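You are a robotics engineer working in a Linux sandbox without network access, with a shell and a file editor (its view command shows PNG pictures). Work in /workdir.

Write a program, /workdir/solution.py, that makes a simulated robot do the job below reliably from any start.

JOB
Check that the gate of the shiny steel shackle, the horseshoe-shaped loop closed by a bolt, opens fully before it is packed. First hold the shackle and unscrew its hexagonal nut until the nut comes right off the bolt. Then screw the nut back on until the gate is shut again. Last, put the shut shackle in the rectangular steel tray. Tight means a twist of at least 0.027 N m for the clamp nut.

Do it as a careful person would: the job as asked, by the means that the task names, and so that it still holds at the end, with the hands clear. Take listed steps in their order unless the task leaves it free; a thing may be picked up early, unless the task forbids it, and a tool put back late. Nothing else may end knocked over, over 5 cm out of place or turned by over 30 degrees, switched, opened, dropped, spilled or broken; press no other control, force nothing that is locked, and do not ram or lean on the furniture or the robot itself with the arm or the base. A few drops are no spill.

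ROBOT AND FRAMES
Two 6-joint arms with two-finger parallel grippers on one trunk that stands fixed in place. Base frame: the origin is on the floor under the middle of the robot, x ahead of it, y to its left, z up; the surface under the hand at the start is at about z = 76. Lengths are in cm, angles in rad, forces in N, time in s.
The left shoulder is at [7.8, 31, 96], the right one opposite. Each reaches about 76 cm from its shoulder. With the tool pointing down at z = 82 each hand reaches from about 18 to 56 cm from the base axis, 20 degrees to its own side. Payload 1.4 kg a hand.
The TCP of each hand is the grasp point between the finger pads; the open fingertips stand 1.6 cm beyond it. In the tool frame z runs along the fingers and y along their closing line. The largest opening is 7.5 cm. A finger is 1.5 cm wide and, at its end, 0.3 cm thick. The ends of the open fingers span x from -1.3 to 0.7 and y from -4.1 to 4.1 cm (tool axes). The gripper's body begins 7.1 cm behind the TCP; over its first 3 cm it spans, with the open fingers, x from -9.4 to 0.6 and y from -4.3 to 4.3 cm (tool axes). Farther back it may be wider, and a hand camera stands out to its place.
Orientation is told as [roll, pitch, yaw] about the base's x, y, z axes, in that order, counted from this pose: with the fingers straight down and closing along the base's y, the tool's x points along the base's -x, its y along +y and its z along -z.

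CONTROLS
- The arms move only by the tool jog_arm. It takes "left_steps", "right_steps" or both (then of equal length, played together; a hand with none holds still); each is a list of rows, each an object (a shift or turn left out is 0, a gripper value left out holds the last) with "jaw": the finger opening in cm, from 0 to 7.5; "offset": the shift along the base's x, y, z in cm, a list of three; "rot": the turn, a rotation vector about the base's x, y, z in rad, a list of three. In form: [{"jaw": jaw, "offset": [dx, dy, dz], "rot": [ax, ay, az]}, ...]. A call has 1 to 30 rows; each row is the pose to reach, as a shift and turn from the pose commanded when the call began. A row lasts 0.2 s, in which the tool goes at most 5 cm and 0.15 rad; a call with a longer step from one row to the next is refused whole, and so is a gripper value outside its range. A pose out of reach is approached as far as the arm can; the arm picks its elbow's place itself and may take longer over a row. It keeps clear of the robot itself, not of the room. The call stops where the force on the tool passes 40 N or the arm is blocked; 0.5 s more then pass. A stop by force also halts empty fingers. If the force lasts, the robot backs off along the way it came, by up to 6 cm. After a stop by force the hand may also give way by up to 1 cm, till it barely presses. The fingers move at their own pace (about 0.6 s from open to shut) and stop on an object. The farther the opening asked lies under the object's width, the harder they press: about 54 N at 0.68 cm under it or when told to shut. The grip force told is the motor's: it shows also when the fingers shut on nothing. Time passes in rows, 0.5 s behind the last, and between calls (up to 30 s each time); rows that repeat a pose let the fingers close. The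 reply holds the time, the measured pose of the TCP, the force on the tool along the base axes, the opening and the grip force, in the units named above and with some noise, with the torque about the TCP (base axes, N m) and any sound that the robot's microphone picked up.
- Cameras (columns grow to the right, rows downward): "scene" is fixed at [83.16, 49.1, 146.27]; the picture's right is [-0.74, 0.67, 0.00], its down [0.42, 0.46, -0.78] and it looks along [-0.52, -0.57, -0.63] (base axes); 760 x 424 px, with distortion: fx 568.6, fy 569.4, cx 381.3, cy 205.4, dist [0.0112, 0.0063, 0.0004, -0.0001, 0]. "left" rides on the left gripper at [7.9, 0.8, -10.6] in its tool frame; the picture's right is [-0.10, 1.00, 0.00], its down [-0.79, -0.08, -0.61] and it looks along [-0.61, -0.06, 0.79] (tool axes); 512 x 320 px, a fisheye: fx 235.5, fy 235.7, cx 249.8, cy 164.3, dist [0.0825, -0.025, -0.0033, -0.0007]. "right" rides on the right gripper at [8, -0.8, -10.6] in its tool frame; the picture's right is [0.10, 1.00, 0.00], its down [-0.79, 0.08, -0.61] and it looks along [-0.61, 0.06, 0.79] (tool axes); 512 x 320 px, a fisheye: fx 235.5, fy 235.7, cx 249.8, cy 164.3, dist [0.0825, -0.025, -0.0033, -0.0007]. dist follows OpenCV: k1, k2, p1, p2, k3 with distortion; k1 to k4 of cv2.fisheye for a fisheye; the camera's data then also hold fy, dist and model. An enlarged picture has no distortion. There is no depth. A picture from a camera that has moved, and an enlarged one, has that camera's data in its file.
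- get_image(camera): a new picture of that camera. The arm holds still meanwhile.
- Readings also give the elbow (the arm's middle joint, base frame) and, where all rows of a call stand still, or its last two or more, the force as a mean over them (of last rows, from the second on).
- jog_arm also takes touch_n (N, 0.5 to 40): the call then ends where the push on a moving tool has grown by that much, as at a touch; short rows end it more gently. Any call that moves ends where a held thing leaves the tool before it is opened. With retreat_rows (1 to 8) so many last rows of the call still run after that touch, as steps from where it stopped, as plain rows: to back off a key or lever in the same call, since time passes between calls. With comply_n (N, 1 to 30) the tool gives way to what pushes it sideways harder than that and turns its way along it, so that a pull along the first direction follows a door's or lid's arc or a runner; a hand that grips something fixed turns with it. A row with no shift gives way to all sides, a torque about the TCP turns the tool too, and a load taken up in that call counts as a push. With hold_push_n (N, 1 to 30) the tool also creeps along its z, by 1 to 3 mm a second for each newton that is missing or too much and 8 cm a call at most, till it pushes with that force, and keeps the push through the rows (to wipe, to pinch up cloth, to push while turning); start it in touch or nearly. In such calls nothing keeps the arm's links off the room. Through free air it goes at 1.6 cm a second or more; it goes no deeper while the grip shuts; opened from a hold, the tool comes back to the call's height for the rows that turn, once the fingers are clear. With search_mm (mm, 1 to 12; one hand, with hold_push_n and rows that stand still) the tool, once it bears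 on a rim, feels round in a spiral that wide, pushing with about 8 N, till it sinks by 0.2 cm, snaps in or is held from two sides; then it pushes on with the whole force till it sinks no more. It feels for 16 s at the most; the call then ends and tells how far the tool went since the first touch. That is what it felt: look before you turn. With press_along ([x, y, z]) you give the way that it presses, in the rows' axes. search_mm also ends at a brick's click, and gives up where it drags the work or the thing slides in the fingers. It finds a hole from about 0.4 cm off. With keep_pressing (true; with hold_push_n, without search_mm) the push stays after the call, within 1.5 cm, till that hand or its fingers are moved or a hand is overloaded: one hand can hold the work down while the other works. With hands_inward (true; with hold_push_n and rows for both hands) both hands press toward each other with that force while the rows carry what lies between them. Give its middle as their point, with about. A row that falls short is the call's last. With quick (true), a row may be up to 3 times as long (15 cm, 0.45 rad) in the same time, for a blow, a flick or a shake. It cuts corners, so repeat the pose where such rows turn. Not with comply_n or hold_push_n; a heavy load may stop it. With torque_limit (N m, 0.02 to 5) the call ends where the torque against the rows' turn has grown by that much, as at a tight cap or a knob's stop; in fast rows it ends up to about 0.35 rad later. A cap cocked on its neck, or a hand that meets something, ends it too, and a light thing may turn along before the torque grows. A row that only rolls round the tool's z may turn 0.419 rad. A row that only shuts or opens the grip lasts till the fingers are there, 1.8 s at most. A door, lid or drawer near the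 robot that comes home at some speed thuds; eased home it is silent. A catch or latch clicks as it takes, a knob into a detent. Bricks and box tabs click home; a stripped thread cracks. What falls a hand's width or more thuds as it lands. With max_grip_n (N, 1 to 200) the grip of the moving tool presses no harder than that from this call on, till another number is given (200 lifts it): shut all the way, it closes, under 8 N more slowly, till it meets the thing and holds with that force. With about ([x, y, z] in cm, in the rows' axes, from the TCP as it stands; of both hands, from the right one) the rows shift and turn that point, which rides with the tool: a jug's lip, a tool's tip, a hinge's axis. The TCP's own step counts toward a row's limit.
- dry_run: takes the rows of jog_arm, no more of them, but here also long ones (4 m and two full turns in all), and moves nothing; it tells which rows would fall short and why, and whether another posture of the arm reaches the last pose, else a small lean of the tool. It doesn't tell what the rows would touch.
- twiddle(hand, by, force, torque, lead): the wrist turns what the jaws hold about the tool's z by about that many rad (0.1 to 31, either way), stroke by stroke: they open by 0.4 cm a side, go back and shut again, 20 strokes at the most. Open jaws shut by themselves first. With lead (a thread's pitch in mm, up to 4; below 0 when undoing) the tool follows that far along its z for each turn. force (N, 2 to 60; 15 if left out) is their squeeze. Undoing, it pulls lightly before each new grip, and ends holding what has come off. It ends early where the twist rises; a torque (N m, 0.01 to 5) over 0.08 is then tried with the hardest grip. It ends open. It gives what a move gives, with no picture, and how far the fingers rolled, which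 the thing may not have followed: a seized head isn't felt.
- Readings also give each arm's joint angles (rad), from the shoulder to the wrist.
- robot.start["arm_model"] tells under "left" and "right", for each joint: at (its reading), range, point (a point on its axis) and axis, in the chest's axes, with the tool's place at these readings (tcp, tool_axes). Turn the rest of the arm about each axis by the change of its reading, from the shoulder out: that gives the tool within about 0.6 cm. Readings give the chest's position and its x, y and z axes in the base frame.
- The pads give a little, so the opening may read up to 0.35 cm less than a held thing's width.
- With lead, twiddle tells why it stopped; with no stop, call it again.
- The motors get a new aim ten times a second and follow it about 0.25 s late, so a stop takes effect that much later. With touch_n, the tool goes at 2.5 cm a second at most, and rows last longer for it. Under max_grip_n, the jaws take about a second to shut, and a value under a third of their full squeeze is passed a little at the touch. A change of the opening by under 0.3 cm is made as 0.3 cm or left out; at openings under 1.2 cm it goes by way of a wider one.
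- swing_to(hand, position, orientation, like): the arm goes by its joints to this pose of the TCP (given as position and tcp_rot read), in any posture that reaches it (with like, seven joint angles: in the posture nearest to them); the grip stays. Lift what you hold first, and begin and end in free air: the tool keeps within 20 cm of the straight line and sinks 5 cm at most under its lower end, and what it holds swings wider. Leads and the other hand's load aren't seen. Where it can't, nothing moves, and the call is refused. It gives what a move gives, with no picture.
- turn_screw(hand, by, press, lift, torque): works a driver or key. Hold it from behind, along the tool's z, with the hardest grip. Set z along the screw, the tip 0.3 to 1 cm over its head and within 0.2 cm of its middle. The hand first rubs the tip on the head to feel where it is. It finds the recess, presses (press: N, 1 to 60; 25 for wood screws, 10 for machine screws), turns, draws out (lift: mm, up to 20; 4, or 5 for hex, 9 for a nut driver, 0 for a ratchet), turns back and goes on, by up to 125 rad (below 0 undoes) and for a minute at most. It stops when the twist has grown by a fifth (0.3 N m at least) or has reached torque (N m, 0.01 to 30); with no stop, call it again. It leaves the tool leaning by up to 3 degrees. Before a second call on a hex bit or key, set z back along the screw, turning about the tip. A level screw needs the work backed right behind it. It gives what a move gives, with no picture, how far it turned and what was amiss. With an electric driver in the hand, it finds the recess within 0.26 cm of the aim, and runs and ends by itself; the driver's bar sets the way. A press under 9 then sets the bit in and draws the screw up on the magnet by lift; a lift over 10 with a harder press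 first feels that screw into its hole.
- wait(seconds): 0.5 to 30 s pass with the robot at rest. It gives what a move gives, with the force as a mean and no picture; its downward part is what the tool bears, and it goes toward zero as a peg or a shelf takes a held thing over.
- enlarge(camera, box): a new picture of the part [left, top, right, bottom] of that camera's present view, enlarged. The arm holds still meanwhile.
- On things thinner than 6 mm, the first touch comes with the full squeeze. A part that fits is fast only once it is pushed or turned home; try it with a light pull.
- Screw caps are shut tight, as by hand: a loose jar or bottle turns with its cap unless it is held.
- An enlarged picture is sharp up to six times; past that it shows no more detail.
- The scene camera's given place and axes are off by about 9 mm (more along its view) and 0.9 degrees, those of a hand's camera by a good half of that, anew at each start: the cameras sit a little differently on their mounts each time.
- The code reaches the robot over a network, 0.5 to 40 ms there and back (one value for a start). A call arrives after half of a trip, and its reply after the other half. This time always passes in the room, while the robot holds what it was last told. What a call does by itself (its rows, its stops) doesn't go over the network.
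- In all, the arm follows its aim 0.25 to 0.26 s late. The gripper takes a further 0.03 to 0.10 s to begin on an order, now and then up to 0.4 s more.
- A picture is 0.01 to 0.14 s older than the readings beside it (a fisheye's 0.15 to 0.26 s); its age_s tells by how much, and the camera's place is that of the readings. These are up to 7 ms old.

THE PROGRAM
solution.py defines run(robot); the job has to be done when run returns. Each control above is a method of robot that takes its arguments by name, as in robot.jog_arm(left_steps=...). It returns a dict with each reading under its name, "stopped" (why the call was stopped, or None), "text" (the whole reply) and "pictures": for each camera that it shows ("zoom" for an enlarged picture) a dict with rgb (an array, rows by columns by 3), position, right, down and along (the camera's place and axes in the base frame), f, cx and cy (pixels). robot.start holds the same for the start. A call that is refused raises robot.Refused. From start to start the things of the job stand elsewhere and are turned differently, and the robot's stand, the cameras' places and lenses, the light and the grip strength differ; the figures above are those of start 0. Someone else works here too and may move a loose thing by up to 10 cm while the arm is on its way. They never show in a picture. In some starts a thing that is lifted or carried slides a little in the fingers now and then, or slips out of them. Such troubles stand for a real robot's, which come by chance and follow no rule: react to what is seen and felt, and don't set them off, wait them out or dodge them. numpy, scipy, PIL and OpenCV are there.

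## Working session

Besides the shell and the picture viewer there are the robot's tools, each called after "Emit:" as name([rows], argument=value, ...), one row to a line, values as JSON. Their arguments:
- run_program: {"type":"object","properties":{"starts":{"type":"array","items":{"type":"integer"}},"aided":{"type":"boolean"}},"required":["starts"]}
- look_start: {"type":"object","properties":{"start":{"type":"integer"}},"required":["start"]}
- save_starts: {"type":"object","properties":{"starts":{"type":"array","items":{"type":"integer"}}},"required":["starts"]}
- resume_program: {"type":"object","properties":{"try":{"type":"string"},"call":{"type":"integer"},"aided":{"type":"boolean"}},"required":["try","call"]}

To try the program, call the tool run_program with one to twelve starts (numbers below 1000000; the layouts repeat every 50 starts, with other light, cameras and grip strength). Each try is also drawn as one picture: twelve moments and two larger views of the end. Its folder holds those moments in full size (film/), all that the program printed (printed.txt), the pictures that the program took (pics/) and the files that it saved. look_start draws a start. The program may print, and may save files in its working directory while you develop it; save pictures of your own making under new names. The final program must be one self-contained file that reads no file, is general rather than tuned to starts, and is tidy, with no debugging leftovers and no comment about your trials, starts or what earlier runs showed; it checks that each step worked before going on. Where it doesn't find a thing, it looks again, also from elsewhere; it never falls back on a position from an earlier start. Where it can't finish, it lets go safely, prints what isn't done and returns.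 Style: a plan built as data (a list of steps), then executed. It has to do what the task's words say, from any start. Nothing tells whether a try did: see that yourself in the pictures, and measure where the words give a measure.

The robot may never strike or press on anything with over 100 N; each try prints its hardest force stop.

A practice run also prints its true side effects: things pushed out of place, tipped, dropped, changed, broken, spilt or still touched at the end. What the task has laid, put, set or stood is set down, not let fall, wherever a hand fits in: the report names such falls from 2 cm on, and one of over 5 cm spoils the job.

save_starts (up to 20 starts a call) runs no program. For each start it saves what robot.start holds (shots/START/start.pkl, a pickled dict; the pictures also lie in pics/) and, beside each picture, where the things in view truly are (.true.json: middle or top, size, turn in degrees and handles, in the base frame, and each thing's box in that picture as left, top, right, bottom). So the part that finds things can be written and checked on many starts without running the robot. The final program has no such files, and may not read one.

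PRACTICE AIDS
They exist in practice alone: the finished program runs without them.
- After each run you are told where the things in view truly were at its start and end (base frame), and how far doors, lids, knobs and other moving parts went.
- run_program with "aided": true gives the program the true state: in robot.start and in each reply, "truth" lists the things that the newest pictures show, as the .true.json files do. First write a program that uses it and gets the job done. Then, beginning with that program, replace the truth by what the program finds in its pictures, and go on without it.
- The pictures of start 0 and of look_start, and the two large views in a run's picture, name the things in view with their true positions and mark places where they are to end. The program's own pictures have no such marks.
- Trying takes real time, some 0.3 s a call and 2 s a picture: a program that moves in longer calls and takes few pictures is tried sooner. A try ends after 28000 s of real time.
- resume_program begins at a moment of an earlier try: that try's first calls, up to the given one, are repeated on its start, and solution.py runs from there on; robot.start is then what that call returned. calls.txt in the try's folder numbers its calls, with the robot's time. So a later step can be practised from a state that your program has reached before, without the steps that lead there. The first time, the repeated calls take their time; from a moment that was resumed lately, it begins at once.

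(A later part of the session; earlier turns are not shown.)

Emit:
run_program(starts=[14,15,16,17,18,19,53,55,58,59,61,62])

```text
start 14: the program ran to its end; ended at 96 s after 73 calls; force stops 0; side effects: none; picture: runs/030_start14/film.png
truly, at the start (base frame, cm): gate clamp middle [57.1, 9.6, 77.4], turned 0.0 degrees; steel tray middle [34.4, -14.9, 78.0], turned -156.0 degrees; rusty plate middle [46.9, -37.3, 76.1], turned -135.0 degrees; scrap plate middle [53.3, -30.9, 76.1], turned -135.0 degrees; clamp nut middle [53.8, 7.5, 77.6], turned 0.0 degrees; angle iron middle [59.4, -25.3, 77.7], turned 126.0 degrees; stone chip middle [63.0, -23.3, 76.8], turned -104.0 degrees; stone chip middle [64.6, -19.9, 76.7], turned -78.0 degrees; stone chip middle [65.5, -26.3, 76.5], turned -125.0 degrees
truly, at the end (base frame, cm): gate clamp middle [34.8, -15.3, 77.8], turned -49.0 degrees; steel tray middle [34.4, -14.9, 78.0], turned -156.0 degrees; rusty plate middle [46.9, -37.3, 76.1], turned -135.0 degrees; clamp nut middle [31.0, -14.2, 78.0], turned -49.0 degrees; scrap plate middle [53.3, -30.9, 76.1], turned -135.0 degrees; cement flake middle [56.2, -49.6, 76.2], turned 3.0 degrees; polish tin middle [21.9, -62.9, 77.4], turned -135.0 degrees; angle iron middle [59.4, -25.3, 77.7], turned 126.0 degrees; gear wheel middle [48.9, -65.9, 80.0], turned -135.0 degrees; stone chip middle [64.1, -39.6, 76.4], turned -112.0 degrees; wax tin middle [28.7, -71.1, 77.7], turned -135.0 degrees; stone chip middle [63.0, -23.3, 76.8], turned -104.0 degrees; stone chip middle [65.5, -26.3, 76.5], turned -125.0 degrees; stone chip middle [67.8, -40.1, 76.4], turned -36.0 degrees; stone chip middle [68.4, -34.3, 76.4], turned -121.0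 degrees; square bar middle [63.7, -57.4, 76.7], turned -135.0 degrees
truly, parts that move: pliers handle turns from 0 (shut) to 32 (open) degrees: 0 at the start, 0 to 0 on the way, 0 at the end
[73] real 137 cpu 18

start 15: the program ran to its end; ended at 90 s after 70 calls; force stops 0; side effects: none; picture: runs/030_start15/film.png
truly, at the start (base frame, cm): gate clamp middle [53.5, 13.2, 77.4], turned 0.0 degrees; steel tray middle [36.2, -9.9, 78.0], turned -133.0 degrees; rusty plate middle [43.4, -33.8, 76.1], turned -135.0 degrees; scrap plate middle [49.8, -27.4, 76.1], turned -135.0 degrees; angle iron middle [55.8, -21.8, 77.7], turned 126.0 degrees; stone chip middle [59.4, -19.8, 76.8], turned -104.0 degrees; clamp nut middle [50.2, 11.0, 77.6], turned 0.0 degrees; stone chip middle [61.0, -16.4, 76.7], turned -78.0 degrees; stone chip middle [62.0, -22.8, 76.5], turned -125.0 degrees; stone chip middle [63.7, -16.7, 76.4], turned -62.0 degrees; stone chip middle [63.9, -20.2, 76.3], turned -29.0 degrees; cement flake middle [59.6, -31.3, 76.2], turned -46.0 degrees; cement flake middle [47.0, -44.1, 76.2], turned -16.0 degrees; stone chip middle [65.0, -24.7, 76.4], turned -41.0 degrees; cement flake middle [56.2, -38.6, 76.1], turned -5.0 degrees; stone chip middle [66.9, -20.3, 76.3], turned -46.0 degrees
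truly, at the end (base frame, cm): gate clamp middle [36.5, -11.0, 77.8], turned -58.0 degrees; steel tray middle [36.2, -9.9, 78.0], turned -133.0 degrees; rusty plate middle [43.4, -33.8, 76.1], turned -135.0 degrees; cement flake middle [47.0, -44.1, 76.2], turned -16.0 degrees; scrap plate middle [49.8, -27.4, 76.1], turned -135.0 degrees; cement flake middle [50.8, -49.3, 76.1], turned 26.0 degrees; cement flake middle [52.6, -46.1, 76.2], turned 3.0 degrees; cement flake middle [54.9, -40.7, 76.2], turned -32.0 degrees; cement flake middle [56.2, -38.6, 76.1], turned -5.0 degrees; cement flake middle [53.5, -50.1, 76.2], turned -102.0 degrees; gear wheel middle [45.3, -62.4, 80.0], turned -135.0 degrees; wire end middle [56.4, -44.2, 76.1], turned -92.0 degrees; polish tin middle [18.4, -59.4, 77.4], turned -135.0 degrees; cement flake middle [57.9, -40.6, 76.2], turned -115.0 degrees; cement flake middle [56.7, -47.4, 76.2], turned -10.0 degrees; angle iron middle [55.8, -21.8, 77.7], turned 126.0 degrees
[70] real 141 cpu 12

start 16: the program crashed; ended at 4 s after 6 calls; force stops 0; side effects: none; picture: runs/030_start16/film.png
truly, at the start (base frame, cm): gate clamp middle [50.0, 9.6, 77.4], turned 0.0 degrees; steel tray middle [25.6, -12.0, 78.0], turned 58.0 degrees; rusty plate middle [39.8, -37.3, 76.1], turned -135.0 degrees; scrap plate middle [46.2, -30.9, 76.1], turned -135.0 degrees; angle iron middle [52.3, -25.3, 77.7], turned 126.0 degrees; cement flake middle [51.3, -44.2, 76.2], turned -32.0 degrees; cement flake middle [52.7, -42.1, 76.1], turned -5.0 degrees; clamp nut middle [46.7, 7.4, 77.6], turned 0.0 degrees; stone chip middle [55.9, -23.3, 76.8], turned -104.0 degrees; polish tin middle [14.8, -62.9, 77.4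], turned -135.0 degrees; stone chip middle [57.0, -39.6, 76.4], turned -112.0 degrees; stone chip middle [58.4, -26.3, 76.5], turned -125.0 degrees; stone chip middle [57.5, -20.0, 76.7], turned -78.0 degrees; cement flake middle [55.8, -49.2, 76.2], turned -24.0 degrees; stone chip middle [60.4, -23.7, 76.3], turned -29.0 degrees; stone chip middle [61.4, -34.3, 76.4], turned -121.0 degrees
truly, at the end (base frame, cm): gate clamp middle [50.0, 9.6, 77.4], turned 0.0 degrees; steel tray middle [25.6, -12.0, 78.0], turned 58.0 degrees; rusty plate middle [39.8, -37.3, 76.1], turned -135.0 degrees; scrap plate middle [46.2, -30.9, 76.1], turned -135.0 degrees; angle iron middle [52.3, -25.3, 77.7], turned 126.0 degrees; cement flake middle [51.3, -44.2, 76.2], turned -32.0 degrees; cement flake middle [52.7, -42.1, 76.1], turned -5.0 degrees; clamp nut middle [46.7, 7.4, 77.6], turned 0.0 degrees; stone chip middle [55.9, -23.3, 76.8], turned -104.0 degrees; polish tin middle [14.8, -62.9, 77.4], turned -135.0 degrees; stone chip middle [57.0, -39.6, 76.4], turned -112.0 degrees; stone chip middle [58.4, -26.3, 76.5], turned -125.0 degrees; stone chip middle [57.5, -20.0, 76.7], turned -78.0 degrees; cement flake middle [55.8, -49.2, 76.2], turned -24.0 degrees; stone chip middle [60.4, -23.7, 76.3], turned -29.0 degrees; stone chip middle [61.4, -34.3, 76.4], turned -121.0 degrees
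[4] Could not find how the hand cameras sit: the left arm fell short of its aim.
[6] real 10 cpu 2
Traceback (most recent call last):
  File "solution.py", line 1155, in run
    step.action(job)
    ~~~~~~~~~~~^^^^^
  File "solution.py", line 1226, in act
    def act(j): _state(s.name); say('STEP', s.name); return s.action(j)
                                                            ~~~~~~~~^^^
  File "solution.py", line 897, in calibrate
    self.stand_off(arm, lookout)
    ~~~~~~~~~~~~~~^^^^^^^^^^^^^^
  File "solution.py", line 809, in stand_off
    arm.move(arm.chain.within_reach(high_pose(arm, *place)), 3)
    ~~~~~~~~^^^^^^^^^^^^^^^^^^^^^^^^^^^^^^^^^^^^^^^^^^^^^^^^^^^
  File "solution.py", line 608, in move
    self.follow(poses[k:k + 29], touching)
    ~~~~~~~~~~~^^^^^^^^^^^^^^^^^^^^^^^^^^^
  File "solution.py", line 593, in follow
    raise Setback(f'the {self.side} arm fell short of its aim')
<run_path>.Setback: the left arm fell short of its aim

During handling of the above exception, another exception occurred:

Traceback (most recent call last):
  File "solution.py", line 1244, in run
    try: _run(robot)
         ~~~~^^^^^^^
  File "solution.py", line 1163, in run
    job.take_stock()
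    ~~~~~~~~~~~~~~^^
  File "solution.py", line 1123, in take_stock
    self.stand_off(arm, PARKED)
    ~~~~~~~~~~~~~~^^^^^^^^^^^^^
  File "solution.py", line 809, in stand_off
    arm.move(arm.chain.within_reach(high_pose(arm, *place)), 3)
    ~~~~~~~~^^^^^^^^^^^^^^^^^^^^^^^^^^^^^^^^^^^^^^^^^^^^^^^^^^^
  File "solution.py", line 608, in move
    self.follow(poses[k:k + 29], touching)
    ~~~~~~~~~~~^^^^^^^^^^^^^^^^^^^^^^^^^^^
  File "solution.py", line 593, in follow
    raise Setback(f'the {self.side} arm fell short of its aim')
<run_path>.Setback: the right arm fell short of its aim

start 17: the program ran to its end; ended at 76 s after 68 calls; force stops 0; side effects: none; picture: runs/030_start17/film.png
truly, at the start (base frame, cm): gate clamp middle [53.5, 13.2, 77.4], turned 0.0 degrees; steel tray middle [39.7, -5.2, 78.0], turned -128.0 degrees; clamp nut middle [50.2, 11.0, 77.6], turned 0.0 degrees; rusty plate middle [43.4, -33.8, 76.1], turned -135.0 degrees; scrap plate middle [49.8, -27.4, 76.1], turned -135.0 degrees; angle iron middle [55.8, -21.8, 77.7], turned 126.0 degrees; stone chip middle [59.4, -19.8, 76.8], turned -104.0 degrees; stone chip middle [61.0, -16.4, 76.7], turned -78.0 degrees
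truly, at the end (base frame, cm): gate clamp middle [40.4, -5.3, 77.8], turned -47.0 degrees; steel tray middle [39.7, -5.2, 78.0], turned -128.0 degrees; rusty plate middle [43.4, -33.8, 76.1], turned -135.0 degrees; cement flake middle [47.0, -44.1, 76.2], turned -16.0 degrees; cement flake middle [50.7, -49.3, 76.1], turned 26.0 degrees; cement flake middle [52.6, -46.1, 76.2], turned 3.0 degrees; scrap plate middle [49.8, -27.4, 76.1], turned -135.0 degrees; cement flake middle [54.9, -40.7, 76.2], turned -32.0 degrees; cement flake middle [56.2, -38.6, 76.1], turned -5.0 degrees; cement flake middle [53.5, -50.1, 76.2], turned -102.0 degrees; gear wheel middle [45.3, -62.4, 80.0], turned -135.0 degrees; wire end middle [56.4, -44.2, 76.1], turned -92.0 degrees; polish tin middle [18.4, -59.4, 77.4], turned -135.0 degrees; cement flake middle [57.9, -40.6, 76.2], turned -115.0 degrees; cement flake middle [56.7, -47.5, 76.2], turned -10.0 degrees; angle iron middle [55.8, -21.8, 77.7], turned 126.0 degrees
[68] real 117 cpu 9

start 18: the program ran to its end; ended at 83 s after 71 calls; force stops 0; side effects: none; picture: runs/030_start18/film.png
truly, at the start (base frame, cm): gate clamp middle [53.5, 6.1, 77.4], turned 0.0 degrees; steel tray middle [35.7, -13.5, 78.0], turned -148.0 degrees; clamp nut middle [50.2, 3.9, 77.6], turned 0.0 degrees; rusty plate middle [43.4, -40.9, 76.1], turned -135.0 degrees; scrap plate middle [49.8, -34.5, 76.1], turned -135.0 degrees; angle iron middle [55.8, -28.9, 77.7], turned 126.0 degrees; stone chip middle [59.4, -26.9, 76.8], turned -104.0 degrees; stone chip middle [61.0, -23.5, 76.7], turned -78.0 degrees; stone chip middle [61.9, -29.9, 76.5], turned -125.0 degrees
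truly, at the end (base frame, cm): gate clamp middle [36.1, -13.4, 77.8], turned -53.0 degrees; steel tray middle [35.7, -13.5, 78.0], turned -148.0 degrees; rusty plate middle [43.4, -40.9, 76.1], turned -135.0 degrees; scrap plate middle [49.8, -34.5, 76.1], turned -135.0 degrees; angle iron middle [55.8, -28.9, 77.7], turned 126.0 degrees; cement flake middle [54.9, -47.8, 76.2], turned -32.0 degrees; clamp nut middle [32.3, -12.1, 78.0], turned -53.0 degrees; cement flake middle [52.6, -53.2, 76.2], turned 3.0 degrees; stone chip middle [60.5, -43.2, 76.4], turned -112.0 degrees; stone chip middle [59.4, -26.9, 76.8], turned -104.0 degrees; stone chip middle [61.9, -29.9, 76.5], turned -125.0 degrees; cement flake middle [59.3, -52.8, 76.2], turned -24.0 degrees; polish tin middle [18.4, -66.5, 77.4], turned -135.0 degrees; stone chip middle [61.0, -23.5, 76.7], turned -78.0 degrees; gear wheel middle [45.3, -69.5, 80.0], turned -135.0 degrees; stone chip middle [64.3, -43.6, 76.4], turned -36.0 degrees
truly, parts that move: pliers handle turns from 0 (shut) to 32 (open) degrees: 0 at the start, 0 to 0 on the way, 0 at the end
[71] real 125 cpu 9

start 19: the program ran to its end; ended at 84 s after 71 calls; force stops 0; side effects: none; picture: runs/030_start19/film.png
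truly, at the start (base frame, cm): gate clamp middle [57.1, 9.6, 77.4], turned 0.0 degrees; steel tray middle [41.6, -6.6, 78.0], turned -68.0 degrees; rusty plate middle [46.9, -37.3, 76.1], turned -135.0 degrees; scrap plate middle [53.3, -30.9, 76.1], turned -135.0 degrees; angle iron middle [59.4, -25.3, 77.7], turned 126.0 degrees; clamp nut middle [53.8, 7.5, 77.6], turned 0.0 degrees; stone chip middle [63.0, -23.3, 76.8], turned -104.0 degrees; stone chip middle [64.6, -19.9, 76.7], turned -78.0 degrees; stone chip middle [65.5, -26.3, 76.5], turned -125.0 degrees; stone chip middle [67.2, -20.2, 76.4], turned -62.0 degrees; stone chip middle [67.4, -23.7, 76.3], turned -29.0 degrees; cement flake middle [63.1, -34.9, 76.2], turned -46.0 degrees
truly, at the end (base frame, cm): gate clamp middle [41.7, -6.3, 77.8], turned -43.0 degrees; steel tray middle [41.6, -6.6, 78.0], turned -68.0 degrees; rusty plate middle [46.9, -37.3, 76.1], turned -135.0 degrees; cement flake middle [50.6, -47.6, 76.2], turned -16.0 degrees; scrap plate middle [53.3, -30.9, 76.1], turned -135.0 degrees; cement flake middle [56.2, -49.6, 76.2], turned 3.0 degrees; cement flake middle [58.4, -44.2, 76.2], turned -32.0 degrees; cement flake middle [54.3, -52.8, 76.1], turned 26.0 degrees; cement flake middle [59.8, -42.1, 76.1], turned -5.0 degrees; polish tin middle [21.9, -62.9, 77.4], turned -135.0 degrees; angle iron middle [59.4, -25.3, 77.7], turned 126.0 degrees; cement flake middle [63.1, -34.9, 76.2], turned -46.0 degrees; gear wheel middle [48.9, -65.9, 80.0], turned -135.0 degrees; cement flake middle [60.2, -51.0, 76.2], turned -10.0 degrees; clamp nut middle [37.8, -5.6, 78.0], turned -43.0 degrees; stone chip middle [64.1, -39.6, 76.4], turned -112.0 degrees
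[71] real 131 cpu 9

start 53: the program ran to its end; ended at 82 s after 68 calls; force stops 0; side effects: none; picture: runs/030_start53/film.png
truly, at the start (base frame, cm): gate clamp middle [60.6, 6.1, 77.4], turned 0.0 degrees; steel tray middle [38.4, -21.3, 78.0], turned -126.0 degrees; rusty plate middle [50.4, -40.9, 76.1], turned -135.0 degrees; scrap plate middle [56.9, -34.5, 76.1], turned -135.0 degrees; angle iron middle [62.9, -28.9, 77.7], turned 126.0 degrees; stone chip middle [66.5, -26.9, 76.8], turned -104.0 degrees; clamp nut middle [57.3, 3.9, 77.6], turned 0.0 degrees; stone chip middle [68.1, -23.5, 76.7], turned -78.0 degrees; cement flake middle [54.1, -51.2, 76.2], turned -16.0 degrees; stone chip middle [69.0, -29.9, 76.5], turned -125.0 degrees
truly, at the end (base frame, cm): gate clamp middle [39.0, -19.6, 77.8], turned -56.0 degrees; steel tray middle [38.4, -21.3, 78.0], turned -126.0 degrees; rusty plate middle [50.4, -40.9, 76.1], turned -135.0 degrees; clamp nut middle [35.3, -18.1, 78.0], turned -56.0 degrees; cement flake middle [54.1, -51.2, 76.2], turned -16.0 degrees; scrap plate middle [56.9, -34.5, 76.1], turned -135.0 degrees; polish tin middle [25.5, -66.5, 77.4], turned -135.0 degrees; angle iron middle [62.9, -28.9, 77.7], turned 126.0 degrees; cement flake middle [61.9, -47.8, 76.2], turned -32.0 degrees; cement flake middle [63.3, -45.7, 76.1], turned -5.0 degrees; stone chip middle [67.6, -43.2, 76.4], turned -112.0 degrees; gear wheel middle [52.4, -69.5, 80.0], turned -135.0 degrees; stone chip middle [66.5, -26.9, 76.8], turned -104.0 degrees; wax tin middle [32.2, -74.6, 77.7], turned -135.0 degrees; stone chip middle [69.0, -29.9, 76.5], turned -125.0 degrees; stone chip middle [68.1, -23.5,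 76.7], turned -78.0 degrees
truly, parts that move: pliers handle turns from 0 (shut) to 32 (open) degrees: 0 at the start, 0 to 0 on the way, 0 at the end
[68] real 127 cpu 9

start 55: the program ran to its end; ended at 85 s after 74 calls; force stops 0; side effects: none; picture: runs/030_start55/film.png
truly, at the start (base frame, cm): gate clamp middle [57.1, 16.7, 77.4], turned 0.0 degrees; steel tray middle [42.9, -3.1, 78.0], turned -39.0 degrees; clamp nut middle [53.8, 14.5, 77.6], turned 0.0 degrees; rusty plate middle [46.9, -30.3, 76.1], turned -135.0 degrees; scrap plate middle [53.3, -23.8, 76.1], turned -135.0 degrees; angle iron middle [59.4, -18.2, 77.7], turned 126.0 degrees
truly, at the end (base frame, cm): gate clamp middle [45.1, -2.2, 77.8], turned -40.0 degrees; steel tray middle [42.9, -3.1, 78.0], turned -39.0 degrees; rusty plate middle [46.9, -30.3, 76.1], turned -135.0 degrees; cement flake middle [50.6, -40.6, 76.2], turned -16.0 degrees; polish tin middle [21.9, -55.9, 77.4], turned -135.0 degrees; cement flake middle [54.3, -45.8, 76.1], turned 26.0 degrees; cement flake middle [56.1, -42.6, 76.2], turned 3.0 degrees; gear wheel middle [48.9, -58.9, 80.0], turned -135.0 degrees; cement flake middle [58.4, -37.2, 76.2], turned -32.0 degrees; scrap plate middle [53.3, -23.8, 76.1], turned -135.0 degrees; cement flake middle [57.0, -46.6, 76.2], turned -102.0 degrees; wax tin middle [28.6, -64.0, 77.7], turned -135.0 degrees; cement flake middle [59.8, -35.1, 76.1], turned -5.0 degrees; wire end middle [59.9, -40.7, 76.1], turned -92.0 degrees; cement flake middle [60.2, -43.9, 76.2], turned -10.0 degrees; cement flake middle [61.4, -37.0, 76.2], turned -115.0 degrees
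[74] real 132 cpu 9

start 58: the program ran to its end; ended at 86 s after 75 calls; force stops 0; side effects: none; picture: runs/030_start58/film.png
truly, at the start (base frame, cm): gate clamp middle [60.6, 13.2, 77.4], turned 0.0 degrees; steel tray middle [41.8, -6.2, 78.0], turned 89.0 degrees; rusty plate middle [50.4, -33.8, 76.1], turned -135.0 degrees; scrap plate middle [56.9, -27.4, 76.1], turned -135.0 degrees; angle iron middle [62.9, -21.8, 77.7], turned 126.0 degrees; clamp nut middle [57.3, 11.0, 77.6], turned 0.0 degrees; stone chip middle [66.5, -19.8, 76.8], turned -104.0 degrees; stone chip middle [68.1, -16.4, 76.7], turned -78.0 degrees
truly, at the end (base frame, cm): gate clamp middle [42.2, -7.1, 77.8], turned -48.0 degrees; steel tray middle [41.8, -6.2, 78.0], turned 89.0 degrees; rusty plate middle [50.4, -33.8, 76.1], turned -135.0 degrees; polish tin middle [25.5, -59.4, 77.4], turned -135.0 degrees; scrap plate middle [56.9, -27.4, 76.1], turned -135.0 degrees; cement flake middle [59.7, -46.1, 76.2], turned 3.0 degrees; wax tin middle [32.2, -67.5, 77.7], turned -135.0 degrees; gear wheel middle [52.4, -62.4, 80.0], turned -135.0 degrees; cement flake middle [61.9, -40.7, 76.2], turned -32.0 degrees; cement flake middle [63.3, -38.6, 76.1], turned -5.0 degrees; clamp nut middle [38.4, -6.0, 78.0], turned -48.0 degrees; cement flake middle [63.8, -47.5, 76.2], turned -10.0 degrees; angle iron middle [62.9, -21.8, 77.7], turned 126.0 degrees; cement flake middle [66.6, -31.3, 76.2], turned -46.0 degrees; cement flake middle [66.4, -45.7, 76.2], turned -24.0 degrees; stone chip middle [67.6, -36.1, 76.4], turned -112.0 degrees
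[75] real 117 cpu 10

start 59: the program ran to its end; ended at 105 s after 123 calls; force stops 0; side effects: gate clamp is still touched; picture: runs/030_start59/film.png
truly, at the start (base frame, cm): gate clamp middle [57.1, 2.6, 77.4], turned 0.0 degrees; steel tray middle [40.0, -19.7, 78.0], turned 138.0 degrees; rusty plate middle [46.9, -44.4, 76.1], turned -135.0 degrees; scrap plate middle [53.3, -38.0, 76.1], turned -135.0 degrees; angle iron middle [59.4, -32.4, 77.7], turned 126.0 degrees; stone chip middle [63.0, -30.4, 76.8], turned -104.0 degrees; stone chip middle [64.6, -27.0, 76.7], turned -78.0 degrees; stone chip middle [65.5, -33.4, 76.5], turned -125.0 degrees; stone chip middle [68.6, -35.3, 76.4], turned -41.0 degrees; cement flake middle [58.4, -51.3, 76.2], turned -32.0 degrees
truly, at the end (base frame, cm): gate clamp middle [37.6, -16.2, 85.1], turned -57.0 degrees; steel tray middle [40.0, -19.7, 78.0], turned 138.0 degrees; clamp nut middle [34.0, -14.6, 85.3], turned -57.0 degrees; angle iron middle [59.4, -32.4, 77.7], turned 126.0 degrees; scrap plate middle [53.3, -38.0, 76.1], turned -135.0 degrees; stone chip middle [63.0, -30.4, 76.8], turned -104.0 degrees; stone chip middle [64.6, -27.0, 76.7], turned -78.0 degrees; rusty plate middle [46.9, -44.4, 76.1], turned -135.0 degrees; stone chip middle [65.5, -33.4, 76.5], turned -125.0 degrees; stone chip middle [70.9, -22.1, 76.3], turned -170.0 degrees; stone chip middle [70.4, -30.9, 76.3], turned -46.0 degrees; stone chip middle [68.6, -35.3, 76.4], turned -41.0 degrees; cement flake middle [63.1, -41.9, 76.2], turned -46.0 degrees; stone chip middle [75.5, -17.7, 76.4], turned 155.0 degrees; stone chip middle [68.4, -41.3, 76.4], turned -121.0 degrees; cement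 flake middle [59.8, -49.2, 76.1], turned -5.0 degrees
[111] Could not lay the shackle in the tray: the right arm fell short of its aim.
[117] Could not lay the shackle in the tray: the right arm fell short of its aim.
[123] Could not lay the shackle in the tray: the right arm fell short of its aim.
[123] real 178 cpu 21

start 61: the program ran to its end; ended at 91 s after 81 calls; force stops 0; side effects: none; picture: runs/030_start61/film.png
truly, at the start (base frame, cm): gate clamp middle [64.1, 9.6, 77.4], turned 0.0 degrees; steel tray middle [45.6, -8.8, 78.0], turned 107.0 degrees; clamp nut middle [60.8, 7.4, 77.6], turned 0.0 degrees; rusty plate middle [54.0, -37.3, 76.1], turned -135.0 degrees; scrap plate middle [60.4, -30.9, 76.1], turned -135.0 degrees; angle iron middle [66.5, -25.3, 77.7], turned 126.0 degrees
truly, at the end (base frame, cm): gate clamp middle [46.9, -11.0, 77.8], turned -47.0 degrees; steel tray middle [45.6, -8.8, 78.0], turned 107.0 degrees; rusty plate middle [54.0, -37.3, 76.1], turned -135.0 degrees; polish tin middle [29.0, -62.9, 77.4], turned -135.0 degrees; cement flake middle [57.6, -47.7, 76.2], turned -16.0 degrees; clamp nut middle [43.1, -10.1, 78.0], turned -47.0 degrees; scrap plate middle [60.4, -30.9, 76.1], turned -135.0 degrees; cement flake middle [61.3, -52.8, 76.1], turned 26.0 degrees; cement flake middle [63.2, -49.7, 76.2], turned 3.0 degrees; wax tin middle [35.7, -71.1, 77.7], turned -135.0 degrees; cement flake middle [65.5, -44.2, 76.2], turned -32.0 degrees; cement flake middle [66.8, -42.1, 76.1], turned -5.0 degrees; angle iron middle [66.5, -25.3, 77.7], turned 126.0 degrees; gear wheel middle [55.9, -65.9, 80.0], turned -135.0 degrees; cement flake middle [64.1, -53.7, 76.2], turned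 -102.0 degrees; wire end middle [67.0, -47.8, 76.1], turned -92.0 degrees
truly, parts that move: pliers handle turns from 0 (shut) to 32 (open) degrees: 0 at the start, 0 to 0 on the way, 0 at the end
[81] real 122 cpu 12

start 62: the program ran to its end; ended at 87 s after 80 calls; force stops 0; side effects: none; picture: runs/030_start62/film.png
truly, at the start (base frame, cm): gate clamp middle [57.1, 9.6, 77.4], turned 0.0 degrees; steel tray middle [41.8, -8.7, 78.0], turned 115.0 degrees; clamp nut middle [53.8, 7.5, 77.6], turned 0.0 degrees; rusty plate middle [46.9, -37.3, 76.1], turned -135.0 degrees; scrap plate middle [53.3, -30.9, 76.1], turned -135.0 degrees; angle iron middle [59.4, -25.3, 77.7], turned 126.0 degrees; stone chip middle [63.0, -23.3, 76.8], turned -104.0 degrees; stone chip middle [64.6, -19.9, 76.7], turned -78.0 degrees; stone chip middle [65.5, -26.3, 76.5], turned -125.0 degrees
truly, at the end (base frame, cm): gate clamp middle [42.8, -7.8, 77.8], turned -49.0 degrees; steel tray middle [41.8, -8.7, 78.0], turned 115.0 degrees; rusty plate middle [46.9, -37.3, 76.1], turned -135.0 degrees; cement flake middle [50.6, -47.6, 76.2], turned -16.0 degrees; scrap plate middle [53.3, -30.9, 76.1], turned -135.0 degrees; cement flake middle [56.2, -49.6, 76.2], turned 3.0 degrees; cement flake middle [54.3, -52.8, 76.1], turned 26.0 degrees; cement flake middle [58.4, -44.2, 76.2], turned -32.0 degrees; polish tin middle [21.9, -62.9, 77.4], turned -135.0 degrees; cement flake middle [59.8, -42.1, 76.1], turned -5.0 degrees; angle iron middle [59.4, -25.3, 77.7], turned 126.0 degrees; wire end middle [59.9, -47.8, 76.1], turned -92.0 degrees; cement flake middle [57.0, -53.6, 76.2], turned -102.0 degrees; cement flake middle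 [61.4, -44.1, 76.2], turned -115.0 degrees; gear wheel middle [48.9, -65.9, 80.0], turned -135.0 degrees; cement flake middle [63.1, -34.9, 76.2], turned -46.0 degrees
[80] real 105 cpu 10
```

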